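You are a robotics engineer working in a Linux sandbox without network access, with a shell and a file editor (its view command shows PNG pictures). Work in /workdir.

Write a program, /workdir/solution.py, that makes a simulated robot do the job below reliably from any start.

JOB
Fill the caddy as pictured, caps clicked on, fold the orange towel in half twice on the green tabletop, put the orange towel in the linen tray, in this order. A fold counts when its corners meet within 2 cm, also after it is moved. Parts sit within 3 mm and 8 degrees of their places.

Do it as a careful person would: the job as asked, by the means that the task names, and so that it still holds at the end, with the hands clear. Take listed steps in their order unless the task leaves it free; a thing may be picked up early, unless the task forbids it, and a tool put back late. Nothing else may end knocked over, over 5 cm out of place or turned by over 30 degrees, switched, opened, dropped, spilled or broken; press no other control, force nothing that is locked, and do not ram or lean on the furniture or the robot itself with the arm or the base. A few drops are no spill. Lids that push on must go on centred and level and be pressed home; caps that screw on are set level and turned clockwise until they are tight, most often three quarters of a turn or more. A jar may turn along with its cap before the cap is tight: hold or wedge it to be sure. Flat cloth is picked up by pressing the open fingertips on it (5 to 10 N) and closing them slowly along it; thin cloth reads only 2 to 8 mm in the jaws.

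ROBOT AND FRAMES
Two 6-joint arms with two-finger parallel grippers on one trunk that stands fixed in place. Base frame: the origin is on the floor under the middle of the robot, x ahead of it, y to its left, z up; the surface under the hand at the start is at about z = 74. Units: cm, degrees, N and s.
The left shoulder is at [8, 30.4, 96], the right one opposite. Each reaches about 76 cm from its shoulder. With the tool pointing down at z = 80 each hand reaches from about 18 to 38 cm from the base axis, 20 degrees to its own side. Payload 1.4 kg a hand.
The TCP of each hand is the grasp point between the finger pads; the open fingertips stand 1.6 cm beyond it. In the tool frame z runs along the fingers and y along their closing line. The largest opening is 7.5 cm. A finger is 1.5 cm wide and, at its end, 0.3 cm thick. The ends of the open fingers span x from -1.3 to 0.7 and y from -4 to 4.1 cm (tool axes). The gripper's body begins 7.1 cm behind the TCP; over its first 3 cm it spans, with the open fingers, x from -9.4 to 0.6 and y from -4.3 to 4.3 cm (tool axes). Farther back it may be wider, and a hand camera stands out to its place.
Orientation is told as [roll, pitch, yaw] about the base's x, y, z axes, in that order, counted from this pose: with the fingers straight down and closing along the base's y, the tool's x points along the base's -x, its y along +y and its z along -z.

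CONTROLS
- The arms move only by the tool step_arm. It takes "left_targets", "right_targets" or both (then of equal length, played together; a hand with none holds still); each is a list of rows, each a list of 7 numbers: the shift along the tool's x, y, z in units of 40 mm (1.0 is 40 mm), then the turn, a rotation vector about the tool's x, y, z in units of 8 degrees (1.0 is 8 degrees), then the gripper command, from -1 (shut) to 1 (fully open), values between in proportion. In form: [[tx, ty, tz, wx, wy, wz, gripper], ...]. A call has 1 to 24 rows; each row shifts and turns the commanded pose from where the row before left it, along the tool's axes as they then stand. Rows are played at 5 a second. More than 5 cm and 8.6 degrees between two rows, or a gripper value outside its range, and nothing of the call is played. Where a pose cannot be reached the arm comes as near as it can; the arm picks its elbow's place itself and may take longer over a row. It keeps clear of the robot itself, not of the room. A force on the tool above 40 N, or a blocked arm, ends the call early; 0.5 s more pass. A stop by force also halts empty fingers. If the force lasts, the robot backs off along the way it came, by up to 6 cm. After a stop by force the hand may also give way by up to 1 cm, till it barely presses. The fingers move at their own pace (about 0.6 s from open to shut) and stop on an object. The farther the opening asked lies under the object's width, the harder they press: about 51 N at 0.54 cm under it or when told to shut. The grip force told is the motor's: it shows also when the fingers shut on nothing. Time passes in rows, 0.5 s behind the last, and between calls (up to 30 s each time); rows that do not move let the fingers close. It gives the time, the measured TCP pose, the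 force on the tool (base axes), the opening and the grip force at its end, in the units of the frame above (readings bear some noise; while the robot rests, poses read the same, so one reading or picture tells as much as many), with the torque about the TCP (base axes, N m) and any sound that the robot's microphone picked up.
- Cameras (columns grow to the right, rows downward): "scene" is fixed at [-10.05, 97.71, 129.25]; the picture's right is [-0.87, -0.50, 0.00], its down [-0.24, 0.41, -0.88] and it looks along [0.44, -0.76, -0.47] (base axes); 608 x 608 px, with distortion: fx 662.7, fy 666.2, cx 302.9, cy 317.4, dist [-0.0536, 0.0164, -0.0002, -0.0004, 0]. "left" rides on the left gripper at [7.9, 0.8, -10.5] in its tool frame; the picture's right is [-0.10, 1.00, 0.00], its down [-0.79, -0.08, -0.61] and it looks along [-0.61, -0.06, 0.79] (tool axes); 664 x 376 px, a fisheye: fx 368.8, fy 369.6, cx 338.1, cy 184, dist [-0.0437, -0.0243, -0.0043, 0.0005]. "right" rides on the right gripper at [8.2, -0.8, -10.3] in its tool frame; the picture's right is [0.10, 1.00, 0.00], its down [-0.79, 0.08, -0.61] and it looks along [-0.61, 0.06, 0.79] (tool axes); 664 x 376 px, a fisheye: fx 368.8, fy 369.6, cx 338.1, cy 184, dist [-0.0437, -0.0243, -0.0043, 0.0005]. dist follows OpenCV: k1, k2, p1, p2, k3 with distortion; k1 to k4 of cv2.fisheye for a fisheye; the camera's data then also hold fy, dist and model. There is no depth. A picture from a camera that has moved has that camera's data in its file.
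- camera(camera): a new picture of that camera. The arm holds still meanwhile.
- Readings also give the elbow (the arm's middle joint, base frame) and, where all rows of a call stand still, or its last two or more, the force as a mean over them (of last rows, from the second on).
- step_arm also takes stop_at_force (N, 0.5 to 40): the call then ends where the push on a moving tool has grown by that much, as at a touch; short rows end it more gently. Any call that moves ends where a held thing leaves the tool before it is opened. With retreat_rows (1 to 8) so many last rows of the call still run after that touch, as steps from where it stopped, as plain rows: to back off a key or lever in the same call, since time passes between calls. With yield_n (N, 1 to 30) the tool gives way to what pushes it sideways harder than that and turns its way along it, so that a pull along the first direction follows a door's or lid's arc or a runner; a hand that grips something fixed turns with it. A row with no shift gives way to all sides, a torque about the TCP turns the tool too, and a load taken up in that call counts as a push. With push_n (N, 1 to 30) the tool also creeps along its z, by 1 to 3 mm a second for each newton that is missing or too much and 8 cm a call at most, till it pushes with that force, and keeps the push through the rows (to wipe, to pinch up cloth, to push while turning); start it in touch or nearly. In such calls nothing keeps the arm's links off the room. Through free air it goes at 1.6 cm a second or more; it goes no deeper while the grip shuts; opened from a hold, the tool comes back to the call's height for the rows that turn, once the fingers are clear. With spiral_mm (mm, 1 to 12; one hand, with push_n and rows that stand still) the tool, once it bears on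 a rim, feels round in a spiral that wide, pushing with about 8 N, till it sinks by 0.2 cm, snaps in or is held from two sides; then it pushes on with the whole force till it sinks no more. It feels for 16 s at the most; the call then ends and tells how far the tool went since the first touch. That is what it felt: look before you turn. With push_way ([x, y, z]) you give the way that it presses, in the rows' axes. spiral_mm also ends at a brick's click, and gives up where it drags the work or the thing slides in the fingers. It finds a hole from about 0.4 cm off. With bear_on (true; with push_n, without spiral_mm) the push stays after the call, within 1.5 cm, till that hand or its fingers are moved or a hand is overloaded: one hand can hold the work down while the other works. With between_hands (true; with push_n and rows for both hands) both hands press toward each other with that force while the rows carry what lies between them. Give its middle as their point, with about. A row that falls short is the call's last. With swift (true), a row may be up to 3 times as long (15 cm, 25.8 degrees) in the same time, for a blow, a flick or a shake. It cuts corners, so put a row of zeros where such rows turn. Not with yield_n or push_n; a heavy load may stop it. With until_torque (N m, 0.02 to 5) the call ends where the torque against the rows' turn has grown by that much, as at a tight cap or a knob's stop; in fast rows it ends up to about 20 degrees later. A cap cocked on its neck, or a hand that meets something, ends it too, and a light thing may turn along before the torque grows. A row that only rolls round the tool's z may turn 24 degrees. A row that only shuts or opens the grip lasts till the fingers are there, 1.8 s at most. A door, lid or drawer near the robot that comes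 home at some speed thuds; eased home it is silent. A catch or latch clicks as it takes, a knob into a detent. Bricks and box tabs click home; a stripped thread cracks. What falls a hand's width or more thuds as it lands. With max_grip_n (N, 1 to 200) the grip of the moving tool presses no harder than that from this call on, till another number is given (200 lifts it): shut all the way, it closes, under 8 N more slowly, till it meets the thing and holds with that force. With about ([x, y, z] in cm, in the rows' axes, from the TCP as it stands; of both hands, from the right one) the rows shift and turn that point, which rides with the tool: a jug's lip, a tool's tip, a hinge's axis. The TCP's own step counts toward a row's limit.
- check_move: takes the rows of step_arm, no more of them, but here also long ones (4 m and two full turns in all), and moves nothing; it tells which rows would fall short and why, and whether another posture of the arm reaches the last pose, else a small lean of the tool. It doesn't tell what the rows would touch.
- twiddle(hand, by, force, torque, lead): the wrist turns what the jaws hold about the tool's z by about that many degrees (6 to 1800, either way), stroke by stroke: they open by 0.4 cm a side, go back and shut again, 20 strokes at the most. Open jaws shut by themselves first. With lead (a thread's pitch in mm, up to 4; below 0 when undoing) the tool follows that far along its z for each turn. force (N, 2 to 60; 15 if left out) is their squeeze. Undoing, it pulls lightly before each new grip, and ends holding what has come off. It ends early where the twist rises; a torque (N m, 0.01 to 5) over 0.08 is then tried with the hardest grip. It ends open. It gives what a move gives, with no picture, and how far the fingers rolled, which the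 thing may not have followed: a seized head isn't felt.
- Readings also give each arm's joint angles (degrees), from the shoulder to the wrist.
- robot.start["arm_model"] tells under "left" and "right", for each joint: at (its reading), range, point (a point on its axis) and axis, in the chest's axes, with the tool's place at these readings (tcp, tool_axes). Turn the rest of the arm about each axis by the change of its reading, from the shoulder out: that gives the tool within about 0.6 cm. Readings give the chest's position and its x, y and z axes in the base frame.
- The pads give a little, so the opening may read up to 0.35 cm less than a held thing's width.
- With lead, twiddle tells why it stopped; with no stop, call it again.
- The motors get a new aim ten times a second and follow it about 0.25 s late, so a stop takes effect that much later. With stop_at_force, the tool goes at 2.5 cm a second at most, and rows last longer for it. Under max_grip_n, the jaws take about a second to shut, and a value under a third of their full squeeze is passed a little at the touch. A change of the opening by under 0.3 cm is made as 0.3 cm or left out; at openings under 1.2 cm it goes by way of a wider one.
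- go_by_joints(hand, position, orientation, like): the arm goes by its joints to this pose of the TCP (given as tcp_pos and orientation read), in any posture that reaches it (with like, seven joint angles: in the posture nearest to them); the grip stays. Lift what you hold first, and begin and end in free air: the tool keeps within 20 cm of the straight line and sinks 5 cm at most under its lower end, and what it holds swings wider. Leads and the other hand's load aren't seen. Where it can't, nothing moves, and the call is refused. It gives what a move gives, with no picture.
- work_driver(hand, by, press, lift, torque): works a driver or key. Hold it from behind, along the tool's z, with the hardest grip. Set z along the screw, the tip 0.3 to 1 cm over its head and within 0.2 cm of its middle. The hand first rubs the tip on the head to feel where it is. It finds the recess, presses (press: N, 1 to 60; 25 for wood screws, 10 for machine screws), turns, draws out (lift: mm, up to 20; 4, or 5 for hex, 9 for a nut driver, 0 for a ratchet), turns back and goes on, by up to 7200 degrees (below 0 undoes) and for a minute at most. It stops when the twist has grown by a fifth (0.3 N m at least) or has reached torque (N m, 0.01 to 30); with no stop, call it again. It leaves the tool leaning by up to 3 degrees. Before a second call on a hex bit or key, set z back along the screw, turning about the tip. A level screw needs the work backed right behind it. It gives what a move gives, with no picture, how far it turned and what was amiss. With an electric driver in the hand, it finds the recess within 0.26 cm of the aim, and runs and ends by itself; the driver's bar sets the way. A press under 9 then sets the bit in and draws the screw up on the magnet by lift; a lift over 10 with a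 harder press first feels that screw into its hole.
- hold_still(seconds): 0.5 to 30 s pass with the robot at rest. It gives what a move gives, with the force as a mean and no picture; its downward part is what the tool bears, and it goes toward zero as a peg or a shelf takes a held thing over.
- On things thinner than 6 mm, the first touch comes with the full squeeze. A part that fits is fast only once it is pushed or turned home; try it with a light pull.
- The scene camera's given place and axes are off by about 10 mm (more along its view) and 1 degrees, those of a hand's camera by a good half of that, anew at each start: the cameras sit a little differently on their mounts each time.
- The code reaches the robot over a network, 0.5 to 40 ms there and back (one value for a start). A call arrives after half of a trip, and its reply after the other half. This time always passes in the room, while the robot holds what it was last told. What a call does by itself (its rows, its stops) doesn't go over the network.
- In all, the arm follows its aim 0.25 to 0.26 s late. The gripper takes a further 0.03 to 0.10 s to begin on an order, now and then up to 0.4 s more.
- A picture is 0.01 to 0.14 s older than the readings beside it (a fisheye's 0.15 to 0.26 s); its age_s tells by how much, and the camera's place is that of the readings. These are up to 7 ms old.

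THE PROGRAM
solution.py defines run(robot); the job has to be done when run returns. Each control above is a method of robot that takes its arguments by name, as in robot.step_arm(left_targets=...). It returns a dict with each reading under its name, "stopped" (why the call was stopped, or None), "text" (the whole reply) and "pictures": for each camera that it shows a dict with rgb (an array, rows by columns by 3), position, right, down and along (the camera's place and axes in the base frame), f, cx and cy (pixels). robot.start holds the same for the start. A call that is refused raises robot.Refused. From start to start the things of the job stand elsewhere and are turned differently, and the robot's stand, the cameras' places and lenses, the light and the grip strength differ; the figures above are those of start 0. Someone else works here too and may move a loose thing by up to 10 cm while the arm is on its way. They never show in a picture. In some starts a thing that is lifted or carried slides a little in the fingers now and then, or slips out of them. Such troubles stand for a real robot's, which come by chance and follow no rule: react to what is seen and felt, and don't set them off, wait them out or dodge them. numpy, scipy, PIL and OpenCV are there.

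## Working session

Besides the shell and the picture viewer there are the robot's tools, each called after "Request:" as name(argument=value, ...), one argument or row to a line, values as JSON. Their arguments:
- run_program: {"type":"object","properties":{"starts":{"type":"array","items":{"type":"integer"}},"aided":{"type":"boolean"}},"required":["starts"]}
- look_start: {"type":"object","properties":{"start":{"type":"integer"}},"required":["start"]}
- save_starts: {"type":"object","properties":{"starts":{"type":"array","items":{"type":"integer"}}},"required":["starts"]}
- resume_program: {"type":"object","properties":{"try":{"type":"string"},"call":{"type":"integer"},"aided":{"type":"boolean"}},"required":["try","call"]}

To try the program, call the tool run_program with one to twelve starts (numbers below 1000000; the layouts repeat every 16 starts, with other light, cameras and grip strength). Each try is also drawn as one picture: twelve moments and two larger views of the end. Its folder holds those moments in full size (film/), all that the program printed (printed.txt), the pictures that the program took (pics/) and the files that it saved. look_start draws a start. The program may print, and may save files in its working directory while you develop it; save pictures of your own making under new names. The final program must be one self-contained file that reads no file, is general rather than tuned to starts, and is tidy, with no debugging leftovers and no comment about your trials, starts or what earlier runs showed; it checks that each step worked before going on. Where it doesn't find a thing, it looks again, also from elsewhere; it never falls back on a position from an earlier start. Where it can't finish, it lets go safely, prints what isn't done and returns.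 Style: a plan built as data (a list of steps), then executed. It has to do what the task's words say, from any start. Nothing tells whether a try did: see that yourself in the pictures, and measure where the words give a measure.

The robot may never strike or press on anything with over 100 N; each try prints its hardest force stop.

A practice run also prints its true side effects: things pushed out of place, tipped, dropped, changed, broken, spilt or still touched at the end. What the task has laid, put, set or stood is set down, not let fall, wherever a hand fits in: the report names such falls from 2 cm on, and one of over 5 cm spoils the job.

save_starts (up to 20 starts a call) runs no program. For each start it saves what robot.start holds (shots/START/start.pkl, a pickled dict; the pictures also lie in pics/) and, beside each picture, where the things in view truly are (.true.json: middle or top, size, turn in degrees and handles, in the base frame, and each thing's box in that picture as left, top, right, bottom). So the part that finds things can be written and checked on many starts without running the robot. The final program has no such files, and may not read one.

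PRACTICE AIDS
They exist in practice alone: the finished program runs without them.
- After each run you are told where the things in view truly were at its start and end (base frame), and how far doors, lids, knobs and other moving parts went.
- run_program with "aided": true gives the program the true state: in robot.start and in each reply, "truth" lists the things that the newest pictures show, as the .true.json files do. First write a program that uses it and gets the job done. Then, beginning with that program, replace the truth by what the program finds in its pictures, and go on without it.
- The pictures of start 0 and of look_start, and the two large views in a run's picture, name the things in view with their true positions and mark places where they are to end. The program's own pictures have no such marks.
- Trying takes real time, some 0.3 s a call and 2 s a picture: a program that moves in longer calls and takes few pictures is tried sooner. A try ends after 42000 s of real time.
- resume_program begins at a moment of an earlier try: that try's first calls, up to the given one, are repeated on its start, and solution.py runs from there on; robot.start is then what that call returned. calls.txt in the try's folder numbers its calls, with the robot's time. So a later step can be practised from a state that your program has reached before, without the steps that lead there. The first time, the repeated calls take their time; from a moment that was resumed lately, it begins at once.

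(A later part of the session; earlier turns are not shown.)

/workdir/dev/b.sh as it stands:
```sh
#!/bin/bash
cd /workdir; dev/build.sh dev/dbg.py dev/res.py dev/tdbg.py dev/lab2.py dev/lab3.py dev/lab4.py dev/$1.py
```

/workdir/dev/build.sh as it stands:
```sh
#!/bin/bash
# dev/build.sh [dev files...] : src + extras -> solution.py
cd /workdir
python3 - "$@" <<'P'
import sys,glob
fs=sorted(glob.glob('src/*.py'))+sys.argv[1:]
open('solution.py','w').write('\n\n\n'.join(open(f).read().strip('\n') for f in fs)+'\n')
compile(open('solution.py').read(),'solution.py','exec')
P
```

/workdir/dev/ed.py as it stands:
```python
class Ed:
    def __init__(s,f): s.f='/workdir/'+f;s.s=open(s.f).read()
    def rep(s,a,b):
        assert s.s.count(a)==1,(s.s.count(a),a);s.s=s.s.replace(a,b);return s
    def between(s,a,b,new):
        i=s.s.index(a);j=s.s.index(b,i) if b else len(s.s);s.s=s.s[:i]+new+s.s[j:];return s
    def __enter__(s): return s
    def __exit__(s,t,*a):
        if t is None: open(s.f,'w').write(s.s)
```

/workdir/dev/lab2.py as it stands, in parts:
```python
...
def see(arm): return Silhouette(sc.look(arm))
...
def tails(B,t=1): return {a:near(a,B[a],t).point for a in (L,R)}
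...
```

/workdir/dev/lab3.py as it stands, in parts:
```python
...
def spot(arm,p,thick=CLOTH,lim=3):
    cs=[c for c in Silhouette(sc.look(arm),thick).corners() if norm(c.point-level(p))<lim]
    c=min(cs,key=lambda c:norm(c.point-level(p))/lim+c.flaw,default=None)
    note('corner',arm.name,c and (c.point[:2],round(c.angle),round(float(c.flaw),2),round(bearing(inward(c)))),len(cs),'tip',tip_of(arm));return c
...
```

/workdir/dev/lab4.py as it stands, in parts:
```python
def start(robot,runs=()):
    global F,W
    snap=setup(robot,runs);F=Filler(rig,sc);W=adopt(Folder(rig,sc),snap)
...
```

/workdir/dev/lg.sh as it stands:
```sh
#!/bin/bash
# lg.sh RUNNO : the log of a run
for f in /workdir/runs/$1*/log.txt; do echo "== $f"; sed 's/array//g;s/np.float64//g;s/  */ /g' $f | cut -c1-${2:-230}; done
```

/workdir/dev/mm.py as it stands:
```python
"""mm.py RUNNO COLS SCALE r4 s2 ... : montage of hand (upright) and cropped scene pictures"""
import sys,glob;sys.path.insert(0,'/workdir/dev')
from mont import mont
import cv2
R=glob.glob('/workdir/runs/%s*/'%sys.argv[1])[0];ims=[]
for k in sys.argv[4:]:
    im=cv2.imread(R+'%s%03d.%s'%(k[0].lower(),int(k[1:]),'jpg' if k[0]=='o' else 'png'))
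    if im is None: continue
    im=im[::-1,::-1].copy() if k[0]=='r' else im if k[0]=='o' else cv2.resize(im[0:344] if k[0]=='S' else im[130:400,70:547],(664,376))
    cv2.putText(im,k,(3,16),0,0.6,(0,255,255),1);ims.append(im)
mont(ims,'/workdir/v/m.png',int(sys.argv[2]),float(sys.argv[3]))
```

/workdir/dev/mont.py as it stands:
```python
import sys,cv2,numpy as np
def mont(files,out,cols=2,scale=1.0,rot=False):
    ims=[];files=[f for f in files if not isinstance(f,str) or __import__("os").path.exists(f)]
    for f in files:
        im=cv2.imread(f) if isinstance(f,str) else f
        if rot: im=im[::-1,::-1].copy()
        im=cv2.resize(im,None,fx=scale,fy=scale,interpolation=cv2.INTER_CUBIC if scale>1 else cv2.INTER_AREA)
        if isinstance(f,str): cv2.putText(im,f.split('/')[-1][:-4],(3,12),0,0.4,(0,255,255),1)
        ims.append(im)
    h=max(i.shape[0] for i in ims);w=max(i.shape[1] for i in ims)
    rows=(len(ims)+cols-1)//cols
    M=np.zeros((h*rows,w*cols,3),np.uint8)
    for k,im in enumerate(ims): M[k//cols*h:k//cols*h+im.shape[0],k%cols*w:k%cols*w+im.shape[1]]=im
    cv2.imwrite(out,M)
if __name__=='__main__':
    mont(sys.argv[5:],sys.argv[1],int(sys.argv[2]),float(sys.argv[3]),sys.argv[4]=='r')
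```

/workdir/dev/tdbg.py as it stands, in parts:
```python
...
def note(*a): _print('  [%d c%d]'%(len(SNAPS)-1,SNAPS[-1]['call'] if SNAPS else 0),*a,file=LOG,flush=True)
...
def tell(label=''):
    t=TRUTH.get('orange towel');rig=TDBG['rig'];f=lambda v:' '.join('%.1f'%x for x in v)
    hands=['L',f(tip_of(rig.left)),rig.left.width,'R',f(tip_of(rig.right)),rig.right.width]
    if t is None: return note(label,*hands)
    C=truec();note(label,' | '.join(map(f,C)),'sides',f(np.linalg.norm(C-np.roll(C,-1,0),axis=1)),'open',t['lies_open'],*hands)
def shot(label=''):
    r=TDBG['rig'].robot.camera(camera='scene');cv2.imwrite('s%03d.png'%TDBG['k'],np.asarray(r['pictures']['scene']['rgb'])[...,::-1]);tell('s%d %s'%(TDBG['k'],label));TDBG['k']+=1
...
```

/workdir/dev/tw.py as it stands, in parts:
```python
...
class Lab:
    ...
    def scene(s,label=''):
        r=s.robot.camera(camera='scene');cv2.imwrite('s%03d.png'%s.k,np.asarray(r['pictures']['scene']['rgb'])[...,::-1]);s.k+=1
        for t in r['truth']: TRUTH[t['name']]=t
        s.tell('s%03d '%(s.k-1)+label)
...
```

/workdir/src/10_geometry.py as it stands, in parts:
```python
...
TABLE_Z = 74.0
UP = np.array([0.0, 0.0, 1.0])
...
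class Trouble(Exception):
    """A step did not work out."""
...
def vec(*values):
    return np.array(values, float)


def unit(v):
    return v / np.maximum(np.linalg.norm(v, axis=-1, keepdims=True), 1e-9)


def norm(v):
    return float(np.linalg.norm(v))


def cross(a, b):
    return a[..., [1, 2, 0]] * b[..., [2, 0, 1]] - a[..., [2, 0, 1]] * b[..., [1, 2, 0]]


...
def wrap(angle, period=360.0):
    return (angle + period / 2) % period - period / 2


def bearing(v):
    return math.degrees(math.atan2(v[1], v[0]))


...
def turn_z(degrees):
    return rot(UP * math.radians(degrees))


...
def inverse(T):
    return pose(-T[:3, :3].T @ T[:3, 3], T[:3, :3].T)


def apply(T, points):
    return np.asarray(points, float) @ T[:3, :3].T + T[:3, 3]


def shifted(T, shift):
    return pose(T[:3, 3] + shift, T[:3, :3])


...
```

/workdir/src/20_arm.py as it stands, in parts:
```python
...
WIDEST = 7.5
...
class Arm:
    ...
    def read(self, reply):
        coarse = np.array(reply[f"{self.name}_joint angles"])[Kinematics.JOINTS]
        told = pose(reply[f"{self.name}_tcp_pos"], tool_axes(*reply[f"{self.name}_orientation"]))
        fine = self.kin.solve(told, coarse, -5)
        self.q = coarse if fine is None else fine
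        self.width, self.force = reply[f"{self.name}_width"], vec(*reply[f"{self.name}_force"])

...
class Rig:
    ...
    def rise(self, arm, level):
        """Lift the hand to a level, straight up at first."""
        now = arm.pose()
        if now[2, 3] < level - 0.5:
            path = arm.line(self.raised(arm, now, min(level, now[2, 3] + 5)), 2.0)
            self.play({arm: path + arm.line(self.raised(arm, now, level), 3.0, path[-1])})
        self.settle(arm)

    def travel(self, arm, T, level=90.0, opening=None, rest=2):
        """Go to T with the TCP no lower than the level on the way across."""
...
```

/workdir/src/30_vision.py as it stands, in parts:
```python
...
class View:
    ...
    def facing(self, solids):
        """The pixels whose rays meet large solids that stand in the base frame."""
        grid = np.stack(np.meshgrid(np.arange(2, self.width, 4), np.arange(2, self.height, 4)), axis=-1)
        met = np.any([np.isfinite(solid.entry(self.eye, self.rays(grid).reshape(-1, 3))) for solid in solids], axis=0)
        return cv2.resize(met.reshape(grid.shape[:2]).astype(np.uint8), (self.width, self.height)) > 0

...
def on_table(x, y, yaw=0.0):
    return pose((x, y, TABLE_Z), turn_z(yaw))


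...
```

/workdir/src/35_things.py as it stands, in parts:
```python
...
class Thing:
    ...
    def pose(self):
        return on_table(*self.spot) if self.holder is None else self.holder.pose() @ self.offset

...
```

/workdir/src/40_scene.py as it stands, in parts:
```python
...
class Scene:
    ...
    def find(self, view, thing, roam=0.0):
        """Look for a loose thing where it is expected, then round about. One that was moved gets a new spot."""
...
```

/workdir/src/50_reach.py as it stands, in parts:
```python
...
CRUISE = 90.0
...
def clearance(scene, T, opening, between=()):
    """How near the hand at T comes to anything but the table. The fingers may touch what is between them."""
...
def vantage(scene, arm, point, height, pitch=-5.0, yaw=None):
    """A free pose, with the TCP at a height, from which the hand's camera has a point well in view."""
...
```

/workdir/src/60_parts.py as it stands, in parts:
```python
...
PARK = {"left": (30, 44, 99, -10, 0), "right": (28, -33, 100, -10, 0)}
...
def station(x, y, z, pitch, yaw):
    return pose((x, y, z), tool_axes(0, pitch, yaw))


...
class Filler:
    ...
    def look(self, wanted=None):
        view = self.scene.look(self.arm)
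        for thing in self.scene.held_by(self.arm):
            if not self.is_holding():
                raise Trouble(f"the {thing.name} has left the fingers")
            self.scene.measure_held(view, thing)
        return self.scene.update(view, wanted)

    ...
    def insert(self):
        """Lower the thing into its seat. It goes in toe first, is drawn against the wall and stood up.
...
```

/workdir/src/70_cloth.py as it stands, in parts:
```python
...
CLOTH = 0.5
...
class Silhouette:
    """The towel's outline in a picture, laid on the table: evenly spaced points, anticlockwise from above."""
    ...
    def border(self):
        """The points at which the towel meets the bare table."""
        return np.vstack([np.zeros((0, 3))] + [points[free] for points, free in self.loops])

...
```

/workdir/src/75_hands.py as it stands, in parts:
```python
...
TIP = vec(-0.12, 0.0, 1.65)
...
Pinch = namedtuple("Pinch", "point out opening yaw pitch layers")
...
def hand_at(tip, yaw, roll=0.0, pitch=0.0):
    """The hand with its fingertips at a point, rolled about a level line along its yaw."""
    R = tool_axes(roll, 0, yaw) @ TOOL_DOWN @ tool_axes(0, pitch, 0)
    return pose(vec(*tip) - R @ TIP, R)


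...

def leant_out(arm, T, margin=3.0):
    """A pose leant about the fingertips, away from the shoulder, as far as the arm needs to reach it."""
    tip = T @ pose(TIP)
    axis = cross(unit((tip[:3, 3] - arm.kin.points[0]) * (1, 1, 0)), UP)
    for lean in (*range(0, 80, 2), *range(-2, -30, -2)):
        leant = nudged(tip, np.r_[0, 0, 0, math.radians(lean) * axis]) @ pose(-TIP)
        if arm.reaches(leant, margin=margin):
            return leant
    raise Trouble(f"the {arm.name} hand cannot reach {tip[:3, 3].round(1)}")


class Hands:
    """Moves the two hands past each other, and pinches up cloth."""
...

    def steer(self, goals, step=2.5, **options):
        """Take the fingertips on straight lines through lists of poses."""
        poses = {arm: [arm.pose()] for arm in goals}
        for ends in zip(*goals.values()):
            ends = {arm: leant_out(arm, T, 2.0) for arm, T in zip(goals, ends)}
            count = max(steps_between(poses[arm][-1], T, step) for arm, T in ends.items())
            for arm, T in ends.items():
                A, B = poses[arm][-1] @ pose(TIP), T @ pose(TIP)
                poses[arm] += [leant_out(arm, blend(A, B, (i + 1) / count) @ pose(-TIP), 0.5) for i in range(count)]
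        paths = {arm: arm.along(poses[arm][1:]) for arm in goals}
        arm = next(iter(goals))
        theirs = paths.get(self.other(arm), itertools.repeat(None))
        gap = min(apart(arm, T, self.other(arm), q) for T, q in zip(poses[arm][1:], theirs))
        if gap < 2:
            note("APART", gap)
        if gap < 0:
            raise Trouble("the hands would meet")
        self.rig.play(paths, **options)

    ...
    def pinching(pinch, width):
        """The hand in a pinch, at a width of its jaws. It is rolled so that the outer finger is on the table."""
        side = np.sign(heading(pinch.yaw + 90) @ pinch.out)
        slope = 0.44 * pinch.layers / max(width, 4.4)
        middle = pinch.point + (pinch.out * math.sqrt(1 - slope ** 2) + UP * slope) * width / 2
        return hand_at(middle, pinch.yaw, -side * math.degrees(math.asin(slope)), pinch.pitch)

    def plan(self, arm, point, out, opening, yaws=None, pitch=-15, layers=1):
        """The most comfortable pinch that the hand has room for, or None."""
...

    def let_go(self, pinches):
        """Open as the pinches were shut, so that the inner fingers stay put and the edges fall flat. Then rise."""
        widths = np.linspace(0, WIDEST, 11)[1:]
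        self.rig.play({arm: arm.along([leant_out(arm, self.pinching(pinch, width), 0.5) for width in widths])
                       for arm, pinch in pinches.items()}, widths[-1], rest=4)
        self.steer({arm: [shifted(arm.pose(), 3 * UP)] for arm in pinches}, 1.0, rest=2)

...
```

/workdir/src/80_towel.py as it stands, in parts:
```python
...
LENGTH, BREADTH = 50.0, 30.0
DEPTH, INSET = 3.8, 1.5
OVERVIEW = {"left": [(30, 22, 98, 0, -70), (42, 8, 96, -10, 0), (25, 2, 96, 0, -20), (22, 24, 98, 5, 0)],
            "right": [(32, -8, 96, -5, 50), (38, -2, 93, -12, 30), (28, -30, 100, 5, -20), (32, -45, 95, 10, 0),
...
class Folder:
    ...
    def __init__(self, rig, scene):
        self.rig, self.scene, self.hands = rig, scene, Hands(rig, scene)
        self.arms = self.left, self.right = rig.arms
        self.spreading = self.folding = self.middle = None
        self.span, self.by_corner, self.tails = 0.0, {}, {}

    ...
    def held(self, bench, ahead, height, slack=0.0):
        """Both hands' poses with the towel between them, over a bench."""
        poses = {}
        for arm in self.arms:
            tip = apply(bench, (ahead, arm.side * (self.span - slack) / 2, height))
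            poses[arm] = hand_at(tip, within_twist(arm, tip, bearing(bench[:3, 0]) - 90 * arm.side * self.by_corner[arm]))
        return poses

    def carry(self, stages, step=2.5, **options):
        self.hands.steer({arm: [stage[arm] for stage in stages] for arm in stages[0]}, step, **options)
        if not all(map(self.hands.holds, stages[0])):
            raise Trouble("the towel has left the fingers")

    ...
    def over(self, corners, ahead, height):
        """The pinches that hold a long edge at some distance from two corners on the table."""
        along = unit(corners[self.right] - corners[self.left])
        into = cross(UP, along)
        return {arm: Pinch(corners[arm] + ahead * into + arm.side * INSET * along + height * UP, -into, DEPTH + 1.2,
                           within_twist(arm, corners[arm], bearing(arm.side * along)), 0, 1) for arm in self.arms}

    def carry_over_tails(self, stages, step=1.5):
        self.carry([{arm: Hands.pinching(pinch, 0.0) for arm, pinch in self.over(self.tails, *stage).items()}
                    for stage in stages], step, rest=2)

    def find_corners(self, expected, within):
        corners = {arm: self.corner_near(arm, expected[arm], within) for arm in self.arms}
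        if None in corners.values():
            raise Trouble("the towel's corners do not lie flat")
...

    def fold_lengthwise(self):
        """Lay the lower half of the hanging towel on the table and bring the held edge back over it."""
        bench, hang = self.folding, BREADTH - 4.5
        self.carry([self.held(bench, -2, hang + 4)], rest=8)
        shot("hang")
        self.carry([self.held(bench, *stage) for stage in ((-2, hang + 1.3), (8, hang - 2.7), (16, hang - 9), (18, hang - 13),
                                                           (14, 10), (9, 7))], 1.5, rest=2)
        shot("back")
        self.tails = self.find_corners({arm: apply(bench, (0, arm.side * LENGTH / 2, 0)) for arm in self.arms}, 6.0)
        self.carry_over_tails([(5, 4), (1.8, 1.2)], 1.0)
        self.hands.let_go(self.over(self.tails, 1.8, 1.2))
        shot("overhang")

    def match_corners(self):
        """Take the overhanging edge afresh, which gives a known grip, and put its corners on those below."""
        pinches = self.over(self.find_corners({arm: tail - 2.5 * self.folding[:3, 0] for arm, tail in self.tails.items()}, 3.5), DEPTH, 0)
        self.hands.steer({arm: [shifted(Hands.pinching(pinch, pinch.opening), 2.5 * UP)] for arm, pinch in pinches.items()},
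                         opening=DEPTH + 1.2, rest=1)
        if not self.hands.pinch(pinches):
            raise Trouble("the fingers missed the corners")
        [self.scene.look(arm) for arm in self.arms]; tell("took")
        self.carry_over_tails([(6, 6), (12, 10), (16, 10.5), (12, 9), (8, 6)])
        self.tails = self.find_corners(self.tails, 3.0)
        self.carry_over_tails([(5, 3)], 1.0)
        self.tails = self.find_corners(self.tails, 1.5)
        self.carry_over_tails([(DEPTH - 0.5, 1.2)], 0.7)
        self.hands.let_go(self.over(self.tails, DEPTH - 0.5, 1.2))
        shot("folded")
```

View /workdir/v/m.png

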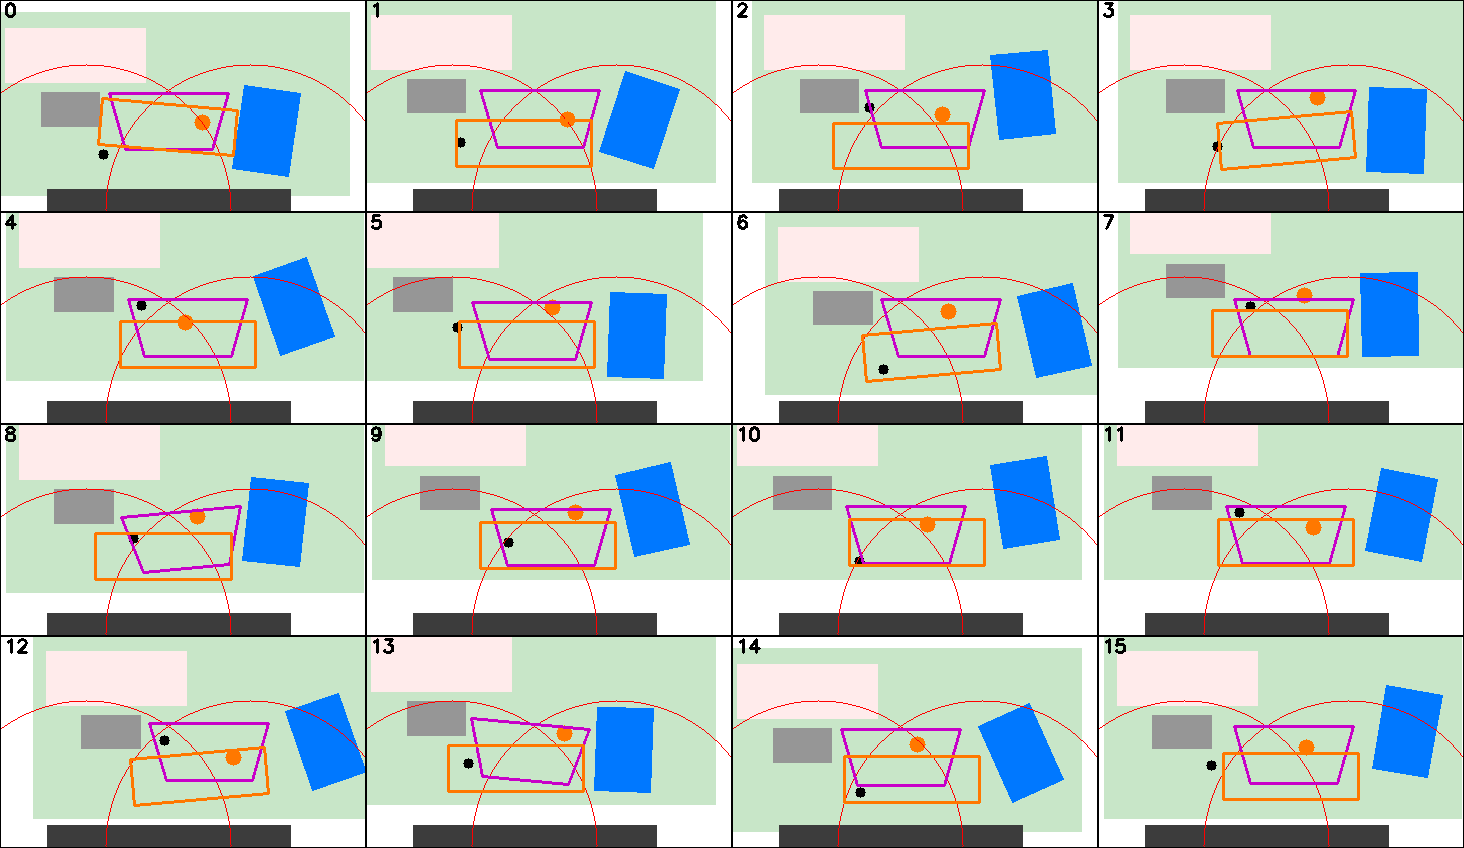

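```bash
cd /workdir && python3 - <<'P'
import sys;sys.path.insert(0,'dev')
from ed import Ed
with Ed('src/75_hands.py') as e:
    e.rep('''def leant_out(arm, T, margin=3.0):
    """A pose leant about the fingertips, away from the shoulder, as far as the arm needs to reach it."""
    tip = T @ pose(TIP)
    axis = cross(unit((tip[:3, 3] - arm.kin.points[0]) * (1, 1, 0)), UP)
''','''def leant_out(arm, T, margin=3.0, hinged=False):
    """A pose leant about the fingertips, away from the shoulder, as far as the arm needs to reach it.

    A hinged hand only rolls, so that cloth still hangs straight from it.
    """
    tip = T @ pose(TIP)
    axis = cross(unit((tip[:3, 3] - arm.kin.points[0]) * (1, 1, 0)), UP)
    if hinged:
        axis = unit(T[:3, 0] * (1, 1, 0) * (T[:3, 0] @ axis))
''')
    e.rep("def steer(self, goals, step=2.5, **options):","def steer(self, goals, step=2.5, hinged=False, **options):")
    e.rep("leant_out(arm, T, 2.0) for","leant_out(arm, T, 2.0, hinged) for")
    e.rep("@ pose(-TIP), 0.5) for i in range(count)]","@ pose(-TIP), 0.5, hinged) for i in range(count)]")
    e.rep('''    def let_go(self, pinches):
        """Open as the pinches were shut, so that the inner fingers stay put and the edges fall flat. Then rise."""
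        widths = np.linspace(0, WIDEST, 11)[1:]
''','''    def let_go(self, pinches):
        """Open as the pinches were shut, so that the inner fingers stay put and the edges fall flat. Then rise."""
        widths = np.linspace(0, WIDEST, 11)[1:]
        while len(widths) > 4 and min(clearance(self.scene, self.pinching(pinch, widths[-1]), widths[-1]) for pinch in pinches.values()) < 0.3:
            widths = widths[:-1]
''')
with Ed('src/80_towel.py') as e:
    e.rep("[(5, 4), (1.8, 1.2)], 1.0)","[(4, 4), (-0.3, 1.0)], 1.0)")
    e.rep("self.over(self.tails, 1.8, 1.2))","self.over(self.tails, -0.3, 1.0))")
    e.rep("self.spreading = self.folding = self.middle = None","self.spreading = self.folding = self.middle = self.spine = None")
    e.rep('''        shot("folded")''','''        shot("folded")

    # ---- the second fold

    def find_end(self, arm, end, within, thick):
        """Where an end of the folded towel is now. Its frame lies in its middle, with x pointing out of the cloth."""
        x, y, _ = apply(inverse(end), Silhouette(self.scene.look(arm), thick).border()).T
        near = np.sign(end[:3, 1] @ -self.folding[:3, 0])
        across = x[(np.abs(x) < within) & (np.abs(y - 1.5 * near) < 4.5)]
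        beside = y[(np.abs(x + 4) < 2.5) & (np.abs(y - near * BREADTH / 4) < within)]
        note("end", arm.name, end[:2, 3], len(across), len(beside), [np.percentile(v, (10, 50, 90)) for v in (across, beside) if len(v)])
        if min(len(across), len(beside)) < 8:
            raise Trouble("the folded towel does not lie where it should")
        return end @ pose((np.median(across), np.median(beside) - near * BREADTH / 4, 0))

    def take_middle_of(self, arm, end, layers):
        """Look at an end of the folded towel and pinch it up. Returns where it was."""
        self.rig.travel(arm, leant_out(arm, self.astride(end @ pose((0, 0, 9)), -2.5, 0)), 86.0, WIDEST)
        end = self.find_end(arm, end, 4.0, layers * CLOTH)
        pinches = (self.hands.plan(arm, apply(end, (-DEEP, 0, 0)), end[:3, 0], opening, [self.yaw_at(end)], 0, layers)
                   for opening in (WIDEST, 7.0, 6.5, 6.1))
        pinch = next(filter(None, pinches), None)
        if pinch is None:
            raise Trouble(f"the {arm.name} hand has no room beside the towel")
        self.hands.steer({arm: [shifted(Hands.pinching(pinch, pinch.opening), 3.5 * UP)]}, opening=pinch.opening, rest=1)
        if not self.hands.pinch({arm: pinch}):
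            raise Trouble("the fingers missed the towel")
        return end

    def yaw_at(self, end):
        return bearing(end[:3, 1] * (end[:3, 1] @ self.folding[:3, 0]))

    def astride(self, end, out, height, yaw=None):
        """The hand over an end's middle line, closing along it."""
        return hand_at(apply(end, (out, 0, height)), self.yaw_at(end) if yaw is None else yaw)

    def fold_across(self):
        """Lay one end of the strip on the other, with the hand that has the shorter way."""
        middle, along = sum(self.tails.values()) / 2, self.tails[self.left] - self.tails[self.right]
        middle = middle + BREADTH / 4 * cross(unit(along), UP)
        ends = {arm: on_table(*middle[:2], bearing(arm.side * along)) @ pose((LENGTH / 2, 0, 0)) for arm in self.arms}
        arm = min(self.arms, key=lambda arm: norm(ends[self.hands.other(arm)][:3, 3] - arm.kin.points[0]) + arm.side)
        other = self.hands.other(arm)
        self.rig.travel(other, station(*PARK[other.name]), 93.0, WIDEST)
        taken, goal = self.take_middle_of(arm, ends[arm], 2), ends[other]
        self.carry([{arm: self.astride(taken, *stage)} for stage in ((-11, 9), (-21, 14), (-31, 13))], 1.2, rest=2)
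        goal = self.find_end(arm, goal, 4.0, 2 * CLOTH)
        self.carry([{arm: self.astride(goal, -11, 8.5)}], 1.2, rest=2)
        goal = self.find_end(arm, goal, 1.5, 2 * CLOTH)
        self.carry([{arm: self.astride(goal, -FLAP, 3.2)}], 1.0, rest=2)
        self.hands.let_go({arm: Pinch(apply(goal, (-FLAP, 0, 3.0)), goal[:3, 0], WIDEST, self.yaw_at(goal), 0, 0)})
        self.spine = goal @ pose((-LENGTH / 2 + 0.5, 0, 0), turn_z(180))
        shot("across")
        self.rig.rise(arm, 86.0)

    # ---- into the tray

    def find_tray(self):
        tray = self.scene.tray
        for turn in (0, 40, -40):
            middle = tray.pose()[:3, 3] if tray.found else vec(46, -45, TABLE_Z)
            self.rig.travel(self.right, vantage(self.scene, self.right, middle, 94.0, -10, facing(self.right, middle) + turn), 93.0, WIDEST)
            if self.scene.find(self.scene.look(self.right), tray, 14.0):
                return on_table(*tray.spot[:2], wrap(tray.spot[2], 180))
        raise Trouble("the tray is not to be found")

    def put_in_tray(self):
        """Lift the towel by its spine and lay it into the tray, corners first."""
        arm = self.right
        self.rig.travel(self.left, station(*PARK["left"]), 93.0, WIDEST)
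        tray = self.find_tray()
        spine = self.take_middle_of(arm, self.spine, 3.4)
        tell("spine")
        self.carry([{arm: self.astride(spine, *stage)} for stage in ((-7, 8), (-12, 16), (-19, 23), (-21, 29))], 1.5, hinged=True)
        yaw = bearing(tray[:3, 0]) - 90
        goal = on_table(*tray[:2, 3], bearing(spine[:3, 0]) + yaw - self.yaw_at(spine)) @ pose((LENGTH / 4, 0, 0.4))
        self.carry([{arm: self.astride(goal, -DEEP - 19, 29, yaw)}], 1.5, hinged=True, rest=8)
        shot("over")
        self.carry([{arm: self.astride(goal, -DEEP - short, height, yaw)}
                    for short, height in ((19, 22), (14, 19), (7, 13), (2.5, 7), (0, 2.6))], 1.2, hinged=True)
        self.hands.let_go({arm: Pinch(apply(goal, (-DEEP, 0, 2.0)), goal[:3, 0], WIDEST, yaw, 0, 2)})
        self.rig.rise(arm, CRUISE)
        shot("in tray")''')
    e.rep("DEPTH, INSET = 3.8, 1.5","DEPTH, INSET = 3.8, 1.5\nDEEP, FLAP = 5.3, 4.4")
P
cat > dev/e39.py <<'E'
def body(robot):
    start(robot,['061_start36']);W.fold_lengthwise();W.match_corners();see(L);see(R);W.fold_across();see(R);W.put_in_tray();W.find_tray()
E
dev/b.sh e39; cat dev/c3.py; sed -n 60,110p src/35_things.py
```

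```text
exec(open('/workdir/dev/rp.py').read())
def load(run,lay):
    S=pickle.load(open('runs/%s/snaps.pkl'%run,'rb'));rb,rig,sc=fresh(lay)
    return S,rig,sc,lambda i: restore(rb,rig,sc,S[i],'runs/%s/r%03d.png'%(run,i))
if __name__=='__main__':
  S,rig,sc,go=load('015_start25',9)
  for i in range(41,50):
    a=go(i);print(i,a.q,a.aim,a.pose()[:3,3],a.kin.forward(a.aim)[:3,3],a.adrift)
  print(a.kin.limits)
  for i in range(28,35):
    a=go(i);print(i,a.errors,sc.caddy.spot)
  S,rig,sc,go=load('015_start32',0)
  for i in list(range(57,69))+list(range(74,82)):
    a=go(i);n='soap' if i<70 else 'brush';t=sc.things[n];tr={x['name']:x for x in S[i]['truth']}
    C=inverse(sc.caddy.pose());x=tr.get(NAMES[n]);c=tr.get(NAMES['caddy'])
    print(i,'est',(C@t.pose())[:3,3],Rotation.from_matrix((C@t.pose())[:3,:3]).as_euler('xyz',True),'tool',tool_angles((C@a.pose())[:3,:3]),'true',x and c and (np.array(x['centre'])-c['centre'],x['yaw'],x.get('tilt'),c['yaw']))
         block((4.15, 5.7, 0.87), FLOOR, WHITE, SOAP_DISH),
         block((3.15, 7.15, 0.87), FLOOR, WHITE, BRUSH_DISH),
         block((3.45, 1.0, 1.22), FLOOR, WHITE, SLOT)]
CADDY += [ring_shape(COLOURS[name], at)[0] for name, at in RINGS.items()]
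TRAY = [Piece([(x * (14 + r * math.cos(a)), y * (9 + r * math.sin(a)), z) for r, z in ((1.35, 0), (1.5, 4.4))
               for a in np.radians(range(0, 91, 22)) for x in (1, -1) for y in (1, -1)], [BLUE], 0.5)]
FURNITURE = [block((40, 90, 11), TABLE_Z, [], (-4.5, 0)), turned([(6, 85), (6, 104)], [], (7, 30.4)),
             turned([(6, 85), (6, 104)], [], (7, -30.4))]


class Thing:
    """Something to be found. It lies at a spot on the table, or rides on a holder: a hand or another thing."""

    def __init__(self, name, shape, period=0, rough=None):
        self.name, self.shape, self.rough, self.period = name, shape, rough or shape, period
        self.spot, self.index, self.placed = None, None, False
        self.holder, self.offset, self.seated, self.hints = None, None, False, []
        self.height, self.large = max(piece.high[2] for piece in shape), shape[0].radius > 10
        self.colours = functools.reduce(lambda a, b: a | b, [piece.colours for piece in shape + self.rough])

    @property
    def found(self):
        return self.holder.found if isinstance(self.holder, Thing) else self.placed

    def pose(self):
        return on_table(*self.spot) if self.holder is None else self.holder.pose() @ self.offset

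    def put_on(self, holder, offset, seated=False):
        self.holder, self.offset, self.seated, self.placed, self.hints = holder, offset, seated, True, []

    def lose(self):
        self.holder, self.offset, self.seated, self.placed = None, None, False, False


def job_things():
    things = [Thing("caddy", CADDY, 360)]
    things += [Thing(f"{name} bottle", bottle_shape(colour)) for name, colour in COLOURS.items()]
    things += [Thing("mug", MUG)]
    things += [Thing(f"{name} cap", cap_shape(colour)) for name, colour in COLOURS.items()]
    things += [Thing("soap", SOAP, 180), Thing("brush", BRUSH, 180, ROUGH_BRUSH),
               Thing("coin holder", HOLDER, 180, ROUGH_HOLDER), Thing("coin", COIN, 180), Thing("tray", TRAY, 180)]
    things[-2].put_on(things[-3], pose((0, 0, 1.75)))
    return {thing.name: thing for thing in things}
```

Request:
resume_program(
  try="061_start36",
  call=422,
  aided=true,
)

```text
start 36: the program ran to its end; ended at 748 s after 35 calls; force stops 0; side effects: none; picture: runs/066_start36/film.png
truly, at the start (base frame, cm): shampoo bottle middle [27.8, 17.7, 79.1], turned 49.0 degrees; shower gel bottle middle [33.2, 44.6, 79.1], turned -77.0 degrees; conditioner bottle middle [30.1, 26.5, 79.1], turned -146.0 degrees; tooth mug middle [29.7, 38.2, 77.5], turned -1.0 degrees; guest soap middle [31.7, 8.3, 75.1], turned 63.0 degrees; small nail brush middle [45.9, 48.0, 75.2], turned 119.0 degrees; shower coin middle [50.6, 10.3, 75.8], turned -77.0 degrees; blue bottle cap middle [47.5, 15.9, 75.0], turned -74.0 degrees; green bottle cap middle [40.4, 38.8, 75.0], turned 72.0 degrees; pink bottle cap middle [36.2, 20.1, 75.0], turned 7.0 degrees; orange towel middle [44.5, -6.0, 76.1], its own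 corners [[42.2, -0.8, 74.2], [54.1, -11.9, 74.3], [48.3, -18.4, 74.7], [35.1, 3.6, 74.3]], 25% lying open; green tabletop top [57.0, -6.0, 74.0], turned 90.0 degrees; kit basket top [50.6, -46.2, 74.4], turned -71.0 degrees; token holder middle [50.8, 10.3, 74.7], turned -77.0 degrees; shower caddy middle [55.0, 31.5, 75.7], turned -90.0 degrees
truly, at the end (base frame, cm): shampoo bottle middle [58.1, 38.7, 79.9], turned 83.0 degrees; shower gel bottle middle [58.2, 32.5, 79.9], turned -97.0 degrees; conditioner bottle middle [58.2, 26.3, 79.9], turned -146.0 degrees; tooth mug middle [51.9, 39.2, 78.3], turned -10.0 degrees; guest soap middle [51.8, 33.2, 75.9], turned 91.0 degrees; small nail brush middle [51.8, 26.5, 76.1], turned 91.0 degrees; shower coin middle [58.4, 21.8, 76.1], turned -89.0 degrees; blue bottle cap middle [58.1, 38.7, 84.9], turned -54.0 degrees; green bottle cap middle [58.2, 32.5, 84.9], turned 62.0 degrees; pink bottle cap middle [58.2, 26.3, 84.9], turned 18.0 degrees; orange towel middle [35.5, -6.5, 74.6], its own corners [[27.0, 17.6, 74.3], [29.2, -31.3, 74.3], [31.8, -31.0, 74.9], [27.7, 17.8, 75.2]], 52% lying open; green tabletop top [57.0, -6.0, 74.0], turned 90.0 degrees; kit basket top [50.6, -46.2, 74.4], turned -71.0 degrees; linen tray middle [50.6, -46.2, 76.2], turned -71.0 degrees; token holder middle [41.9, 28.7, 74.7], turned -77.0 degrees; shower caddy middle [54.9, 31.5, 75.7], turned -90.0 degrees
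TROUBLE the folded towel does not lie where it should
```

```bash
cd /workdir; dev/lg.sh 066
```

```text
== /workdir/runs/066_start36/log.txt
 [-1 c0] resumed 061_start36 33 0.014142135623733162
 [-1 c0] s0 hang 27.9 18.1 77.6 | 28.4 -30.9 77.3 | 26.4 -31.2 103.2 | 25.8 16.6 105.7 sides 49.0 26.0 47.9 28.2 open 0.12 L 26.4 16.0 103.7 0.41 R 26.1 -30.4 103.8 0.43
 [-1 c0] s1 back 28.3 17.9 74.3 | 29.9 -31.5 74.3 | 37.1 -30.8 81.0 | 37.4 16.4 83.0 sides 49.4 9.9 47.2 12.7 open 0.56 L 37.7 15.8 80.9 0.41 R 37.1 -30.0 81.1 0.41
 [0 c428] corners left [28. 18.] [([28.4, 17.5], 91, 0.14, -44)]
 [1 c429] corners right [ 28. -32.] [([29.6, -31.8], 98, 0.3, 47)]
 [1 c429] s2 overhang 27.5 17.8 74.3 | 29.4 -31.4 74.3 | 26.3 -31.1 74.3 | 24.7 17.4 74.8 sides 49.2 3.1 48.5 2.9 open 0.52 L 24.5 15.8 78.1 7.51 R 25.7 -30.4 78.4 7.45
 [2 c434] corners left [25.9 17.47] [([24.8, 17.0], 90, 0.2, -40)]
 [3 c435] corners right [ 27.11 -31.82] [([26.0, -31.1], 92, 0.31, 41)]
 [3 c435] pinched [('left', ([28.61, 15.59]), -89, 0, 0.41), ('right', ([ 29.73, -29.47]), 91, 0, 0.41)] [0.41, 0.41]
 [5 c442] took 27.4 17.6 74.5 | 29.7 -31.3 74.3 | 29.8 -30.6 76.0 | 28.7 17.8 76.4 sides 49.0 1.8 48.4 2.3 open 0.48 L 29.0 15.4 76.0 0.41 R 29.8 -29.5 76.2 0.41
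 [6 c444] corners left [28.4 17.47] [([27.5, 17.5], 93, 0.24, -41)]
 [7 c445] corners right [ 29.61 -31.82] [([29.4, -31.6], 102, 0.38, 47)]
 [8 c447] corners left [27.55 17.46] [([27.6, 17.5], 93, 0.17, -41)]
 [9 c448] corners right [ 29.42 -31.56] [([29.5, -31.5], 102, 0.28, 46)]
 [9 c448] s3 folded 27.0 17.6 74.3 | 29.2 -31.3 74.3 | 31.8 -31.0 74.9 | 27.7 17.8 75.2 sides 48.9 2.7 49.0 1.2 open 0.52 L 27.0 16.4 78.4 7.51 R 28.9 -30.1 78.4 7.51
 [12 c457] end right [ 37.05 -31.67] 55 0 [([0.24, 0.35, 0.41])]
 [12 c457] ## TROUBLE the folded towel does not lie where it should
 [12 c457] find_end:2188 < take_middle_of:2194 < fold_across:2220 < body:2445 < run:2393
```

```bash
cd /workdir && python3 dev/mm.py 066 3 0.7 r2 r4 r8 r3 r5 r9 r10 r11 r12
```

```text
(no output)
```

View /workdir/v/m.png

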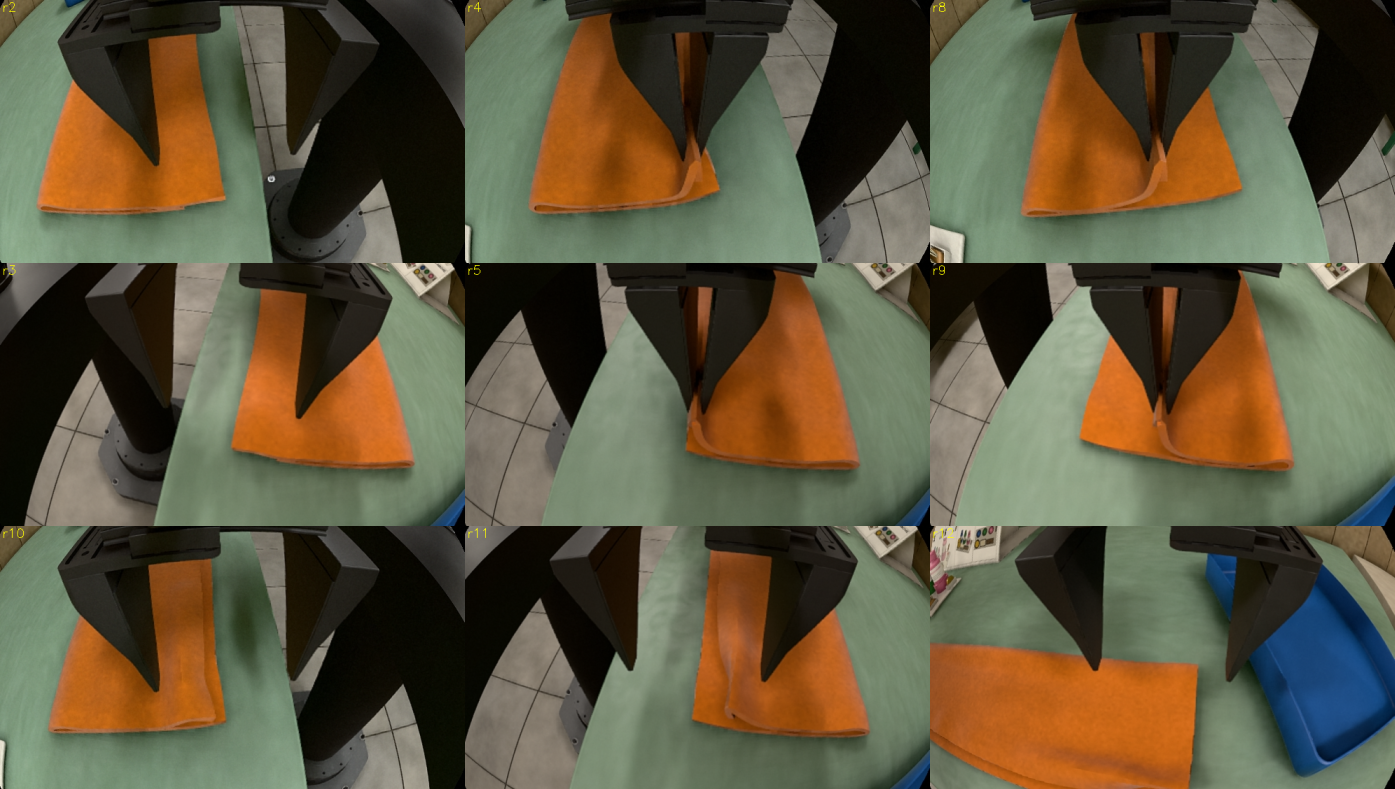

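```bash
cd /workdir; cp src/80_towel.py dev/old_80_towel_twopass.txt; python3 - <<'P'
import sys,re;sys.path.insert(0,'dev')
from ed import Ed
s=open('src/80_towel.py').read()
a=s.index("    def fold_lengthwise(self):");b=s.index("    # ---- the second fold")
s=s[:a]+'''    def fold_lengthwise(self):
        """Lay the lower half of the hanging towel on the table and bring the held edge back over it."""
        bench, hang = self.folding, BREADTH - 4.5
        self.carry([self.held(bench, 17, hang + 4)], hinged=True, rest=8)
        shot("hang")
        self.carry([self.held(bench, *stage) for stage in ((17, hang + 1.3), (7, hang - 2.7), (-1, hang - 9), (-3, hang - 13),
                                                           (1, 10), (6, 7))], 1.5, hinged=True, rest=2)
        shot("back")
        self.tails = self.find_corners({arm: apply(bench, (BREADTH / 2, arm.side * LENGTH / 2, 0)) for arm in self.arms}, 6.0)
        self.carry_over_tails([(5.5, 3.5)], 1.0)
        self.tails = self.find_corners(self.tails, 1.5)
        self.carry_over_tails([(3.3, 1.5)], 0.7)
        [self.scene.look(arm) for arm in self.arms]; tell("there")
        self.hands.let_go(self.over(self.tails, 3.3, 1.5))
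        shot("folded")

'''+s[b:]
s=s.replace("        into = cross(UP, along)\n        return {arm: Pinch(","        into = cross(along, UP)\n        return {arm: Pinch(").replace("bearing(arm.side * along)), 0, 1)","bearing(arm.side * along)), 0, 0)")
s=s.replace("near = np.sign(end[:3, 1] @ -self.folding[:3, 0])","near = np.sign(end[:3, 1] @ self.folding[:3, 0])").replace("middle + BREADTH / 4 * cross","middle - BREADTH / 4 * cross")
open('src/80_towel.py','w').write(s)
P
cat > dev/e39.py <<'E'
def body(robot):
    start(robot,['061_start36']);W.fold_lengthwise();see(L);see(R);W.fold_across();see(R);W.put_in_tray();W.find_tray()
E
dev/b.sh e39
```

```text
(no output)
```

Request:
resume_program(
  try="061_start36",
  call=422,
  aided=true,
)

```text
start 36: the program ran to its end; ended at 816 s after 63 calls; force stops 0; side effects: none; picture: runs/067_start36/film.png
truly, at the start (base frame, cm): shampoo bottle middle [27.8, 17.7, 79.1], turned 49.0 degrees; shower gel bottle middle [33.2, 44.6, 79.1], turned -77.0 degrees; conditioner bottle middle [30.1, 26.5, 79.1], turned -146.0 degrees; tooth mug middle [29.7, 38.2, 77.5], turned -1.0 degrees; guest soap middle [31.7, 8.3, 75.1], turned 63.0 degrees; small nail brush middle [45.9, 48.0, 75.2], turned 119.0 degrees; shower coin middle [50.6, 10.3, 75.8], turned -77.0 degrees; blue bottle cap middle [47.5, 15.9, 75.0], turned -74.0 degrees; green bottle cap middle [40.4, 38.8, 75.0], turned 72.0 degrees; pink bottle cap middle [36.2, 20.1, 75.0], turned 7.0 degrees; orange towel middle [44.5, -6.0, 76.1], its own corners [[42.2, -0.8, 74.2], [54.1, -11.9, 74.3], [48.3, -18.4, 74.7], [35.1, 3.6, 74.3]], 25% lying open; green tabletop top [57.0, -6.0, 74.0], turned 90.0 degrees; kit basket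 top [50.6, -46.2, 74.4], turned -71.0 degrees; token holder middle [50.8, 10.3, 74.7], turned -77.0 degrees; shower caddy middle [55.0, 31.5, 75.7], turned -90.0 degrees
truly, at the end (base frame, cm): shampoo bottle middle [58.1, 38.7, 79.9], turned 83.0 degrees; shower gel bottle middle [58.2, 32.5, 79.9], turned -97.0 degrees; conditioner bottle middle [58.2, 26.3, 79.9], turned -146.0 degrees; tooth mug middle [51.9, 39.2, 78.3], turned -10.0 degrees; guest soap middle [51.8, 33.2, 75.9], turned 91.0 degrees; small nail brush middle [51.8, 26.5, 76.1], turned 91.0 degrees; shower coin middle [58.4, 21.8, 76.1], turned -89.0 degrees; blue bottle cap middle [58.1, 38.7, 84.9], turned -54.0 degrees; green bottle cap middle [58.2, 32.5, 84.9], turned 62.0 degrees; pink bottle cap middle [58.2, 26.3, 84.9], turned 18.0 degrees; orange towel middle [51.5, -44.7, 75.7], its own corners [[64.7, -49.2, 74.9], [63.9, -48.7, 75.4], [64.4, -45.6, 76.0], [65.2, -47.4, 75.2]], 28% lying open; green tabletop top [57.0, -6.0, 74.0], turned 90.0 degrees; kit basket top [50.6, -46.2, 74.4], turned -71.0 degrees; linen tray middle [50.6, -46.2, 76.2], turned -71.0 degrees; token holder middle [41.9, 28.7, 74.7], turned -77.0 degrees; shower caddy middle [54.9, 31.5, 75.7], turned -90.0 degrees
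TROUBLE the tray is not to be found
```

```bash
cd /workdir; dev/lg.sh 067;python3 dev/mm.py 067 3 0.7 r4 r6 r8 r5 r7 r10 r11 r13 r14
```

```text
== /workdir/runs/067_start36/log.txt
 [-1 c0] resumed 061_start36 33 0.024494897427828358
 [-1 c0] s0 hang 45.6 18.6 77.5 | 46.1 -30.5 77.4 | 45.5 -30.9 103.3 | 44.7 17.0 105.6 sides 49.1 25.9 48.0 28.2 open 0.09 L 45.5 16.5 103.6 0.41 R 45.3 -30.3 103.4 0.43
 [-1 c0] s1 back 44.3 18.1 74.4 | 44.3 -30.8 75.6 | 34.3 -31.0 80.9 | 34.5 16.4 83.1 sides 48.9 11.3 47.5 13.2 open 0.57 L 34.8 15.9 81.0 0.41 R 34.3 -30.2 81.0 0.41
 [0 c428] corners left [43. 18.] [([44.4, 17.5], 92, 0.21, -135)]
 [1 c429] corners right [ 43. -32.] [([44.6, -31.0], 103, 0.52, 144)]
 [2 c431] corners left [44.4 17.48] [([44.4, 17.5], 91, 0.15, -135)]
 [3 c432] corners right [ 44.61 -31. ] [([44.4, -30.9], 110, 0.57, 142)]
 [5 c435] there 44.5 18.1 74.4 | 44.4 -30.7 75.6 | 41.2 -30.2 75.5 | 41.0 16.5 77.6 sides 48.8 3.2 46.7 5.0 open 0.51 L 41.3 15.9 75.5 0.41 R 41.1 -29.5 75.5 0.41
 [5 c435] s2 folded 44.4 18.2 74.3 | 44.5 -30.8 75.6 | 44.7 -29.7 76.4 | 44.9 17.7 74.7 sides 49.0 1.4 47.4 0.8 open 0.51 L 44.7 16.2 78.0 7.51 R 45.0 -29.6 78.4 7.48
 [8 c443] end right [ 36.91 -31.68] 60 35 [([0.32, 0.4 , 0.45]), ([8.15, 8.55, 8.86])]
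 [8 c443] pinched [('right', ([ 37.96, -26.78]), 0, 0, 0.7)] [0.9]
 [9 c451] end right [36.91 18.32] 61 57 [([-1.61, -1.36, -1.29]), ([-7.99, -7.7 , -4.85])]
 [10 c453] end right [37.12 16.96] 60 34 [([-0.3 , -0.05, 0.01]), ([-7.66, -7.51, -7.14])]
 [10 c453] s3 across 44.1 17.3 74.3 | 43.2 16.8 76.0 | 43.7 17.3 75.4 | 44.6 16.9 74.6 sides 2.0 0.9 1.3 0.7 open 0.27 L 30.6 43.8 97.6 7.51 R 37.2 16.6 80.1 7.51
 [13 c464] end right [37.13 -7.59] 60 35 [([-0.31, -0.16, -0.02]), ([8.41, 8.5 , 8.96])]
 [13 c464] pinched [('right', ([38.13, -2.13]), 0, 0, 1.13)] [1.16]
 [13 c464] spine 44.0 17.5 74.3 | 43.1 16.9 76.0 | 43.6 17.4 75.4 | 44.5 17.1 74.6 sides 2.0 0.9 1.2 0.7 open 0.23 L 30.3 44.0 97.5 7.51 R 37.8 -2.3 75.8 1.13
 [13 c464] s4 over 64.1 -46.9 80.4 | 68.0 -47.2 85.9 | 67.0 -45.1 83.3 | 66.4 -47.3 82.1 sides 6.7 3.5 2.6 2.9 open 0.1 L 30.3 44.0 97.5 7.51 R 61.9 -43.2 103.0 0.9
 [13 c464] s5 in tray 64.7 -49.2 74.9 | 63.9 -48.7 75.4 | 64.4 -45.6 76.0 | 65.2 -47.4 75.2 sides 1.1 3.2 2.1 1.9 open 0.28 L 30.3 44.0 97.5 7.51 R 41.8 -49.2 88.5 2.96
 [16 c485] ## TROUBLE the tray is not to be found
 [16 c485] find_tray:2227 < body:2432 < run:2380
```

View /workdir/v/m.png

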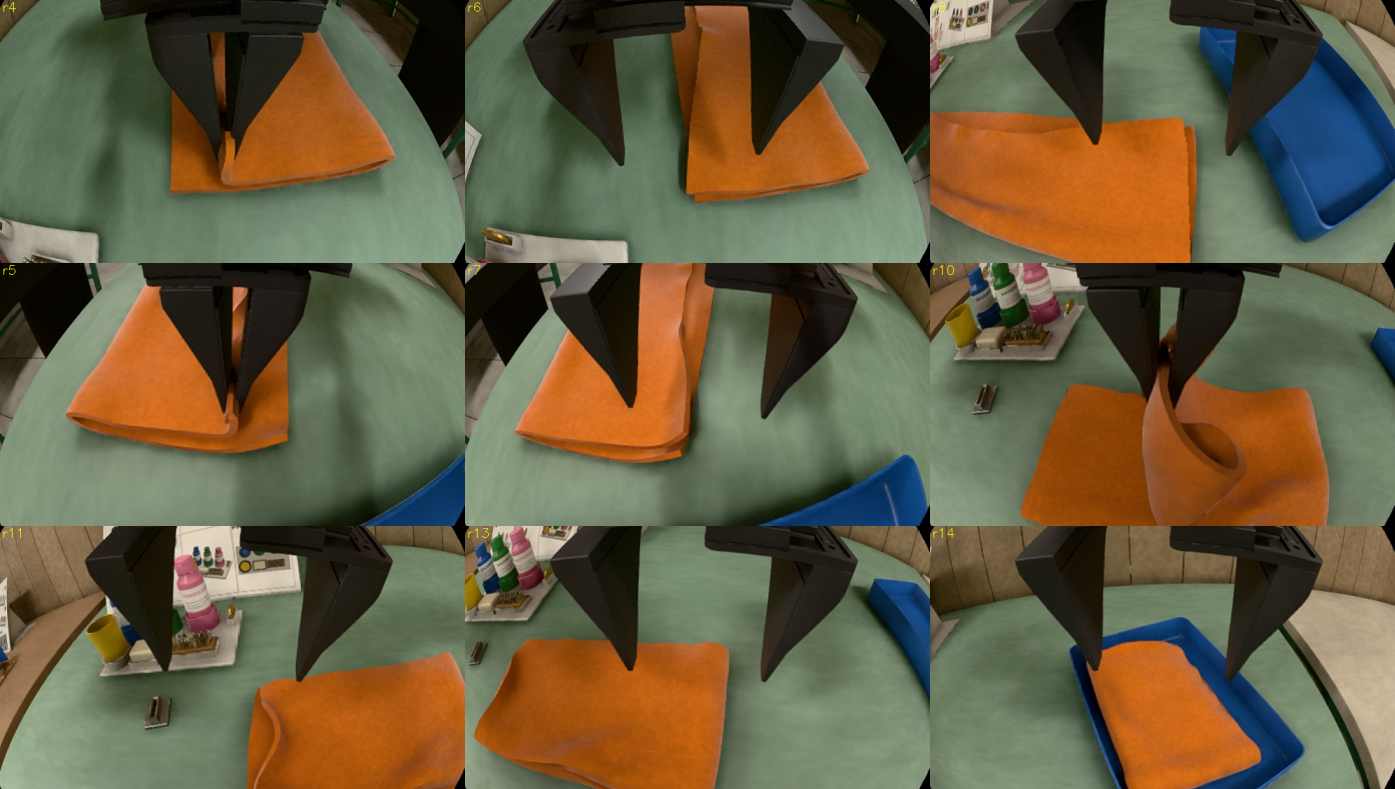

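```bash
cd /workdir && python3 dev/mm.py 067 2 1 s0 s1 s2 r1 r7 r9
```

```text
(no output)
```

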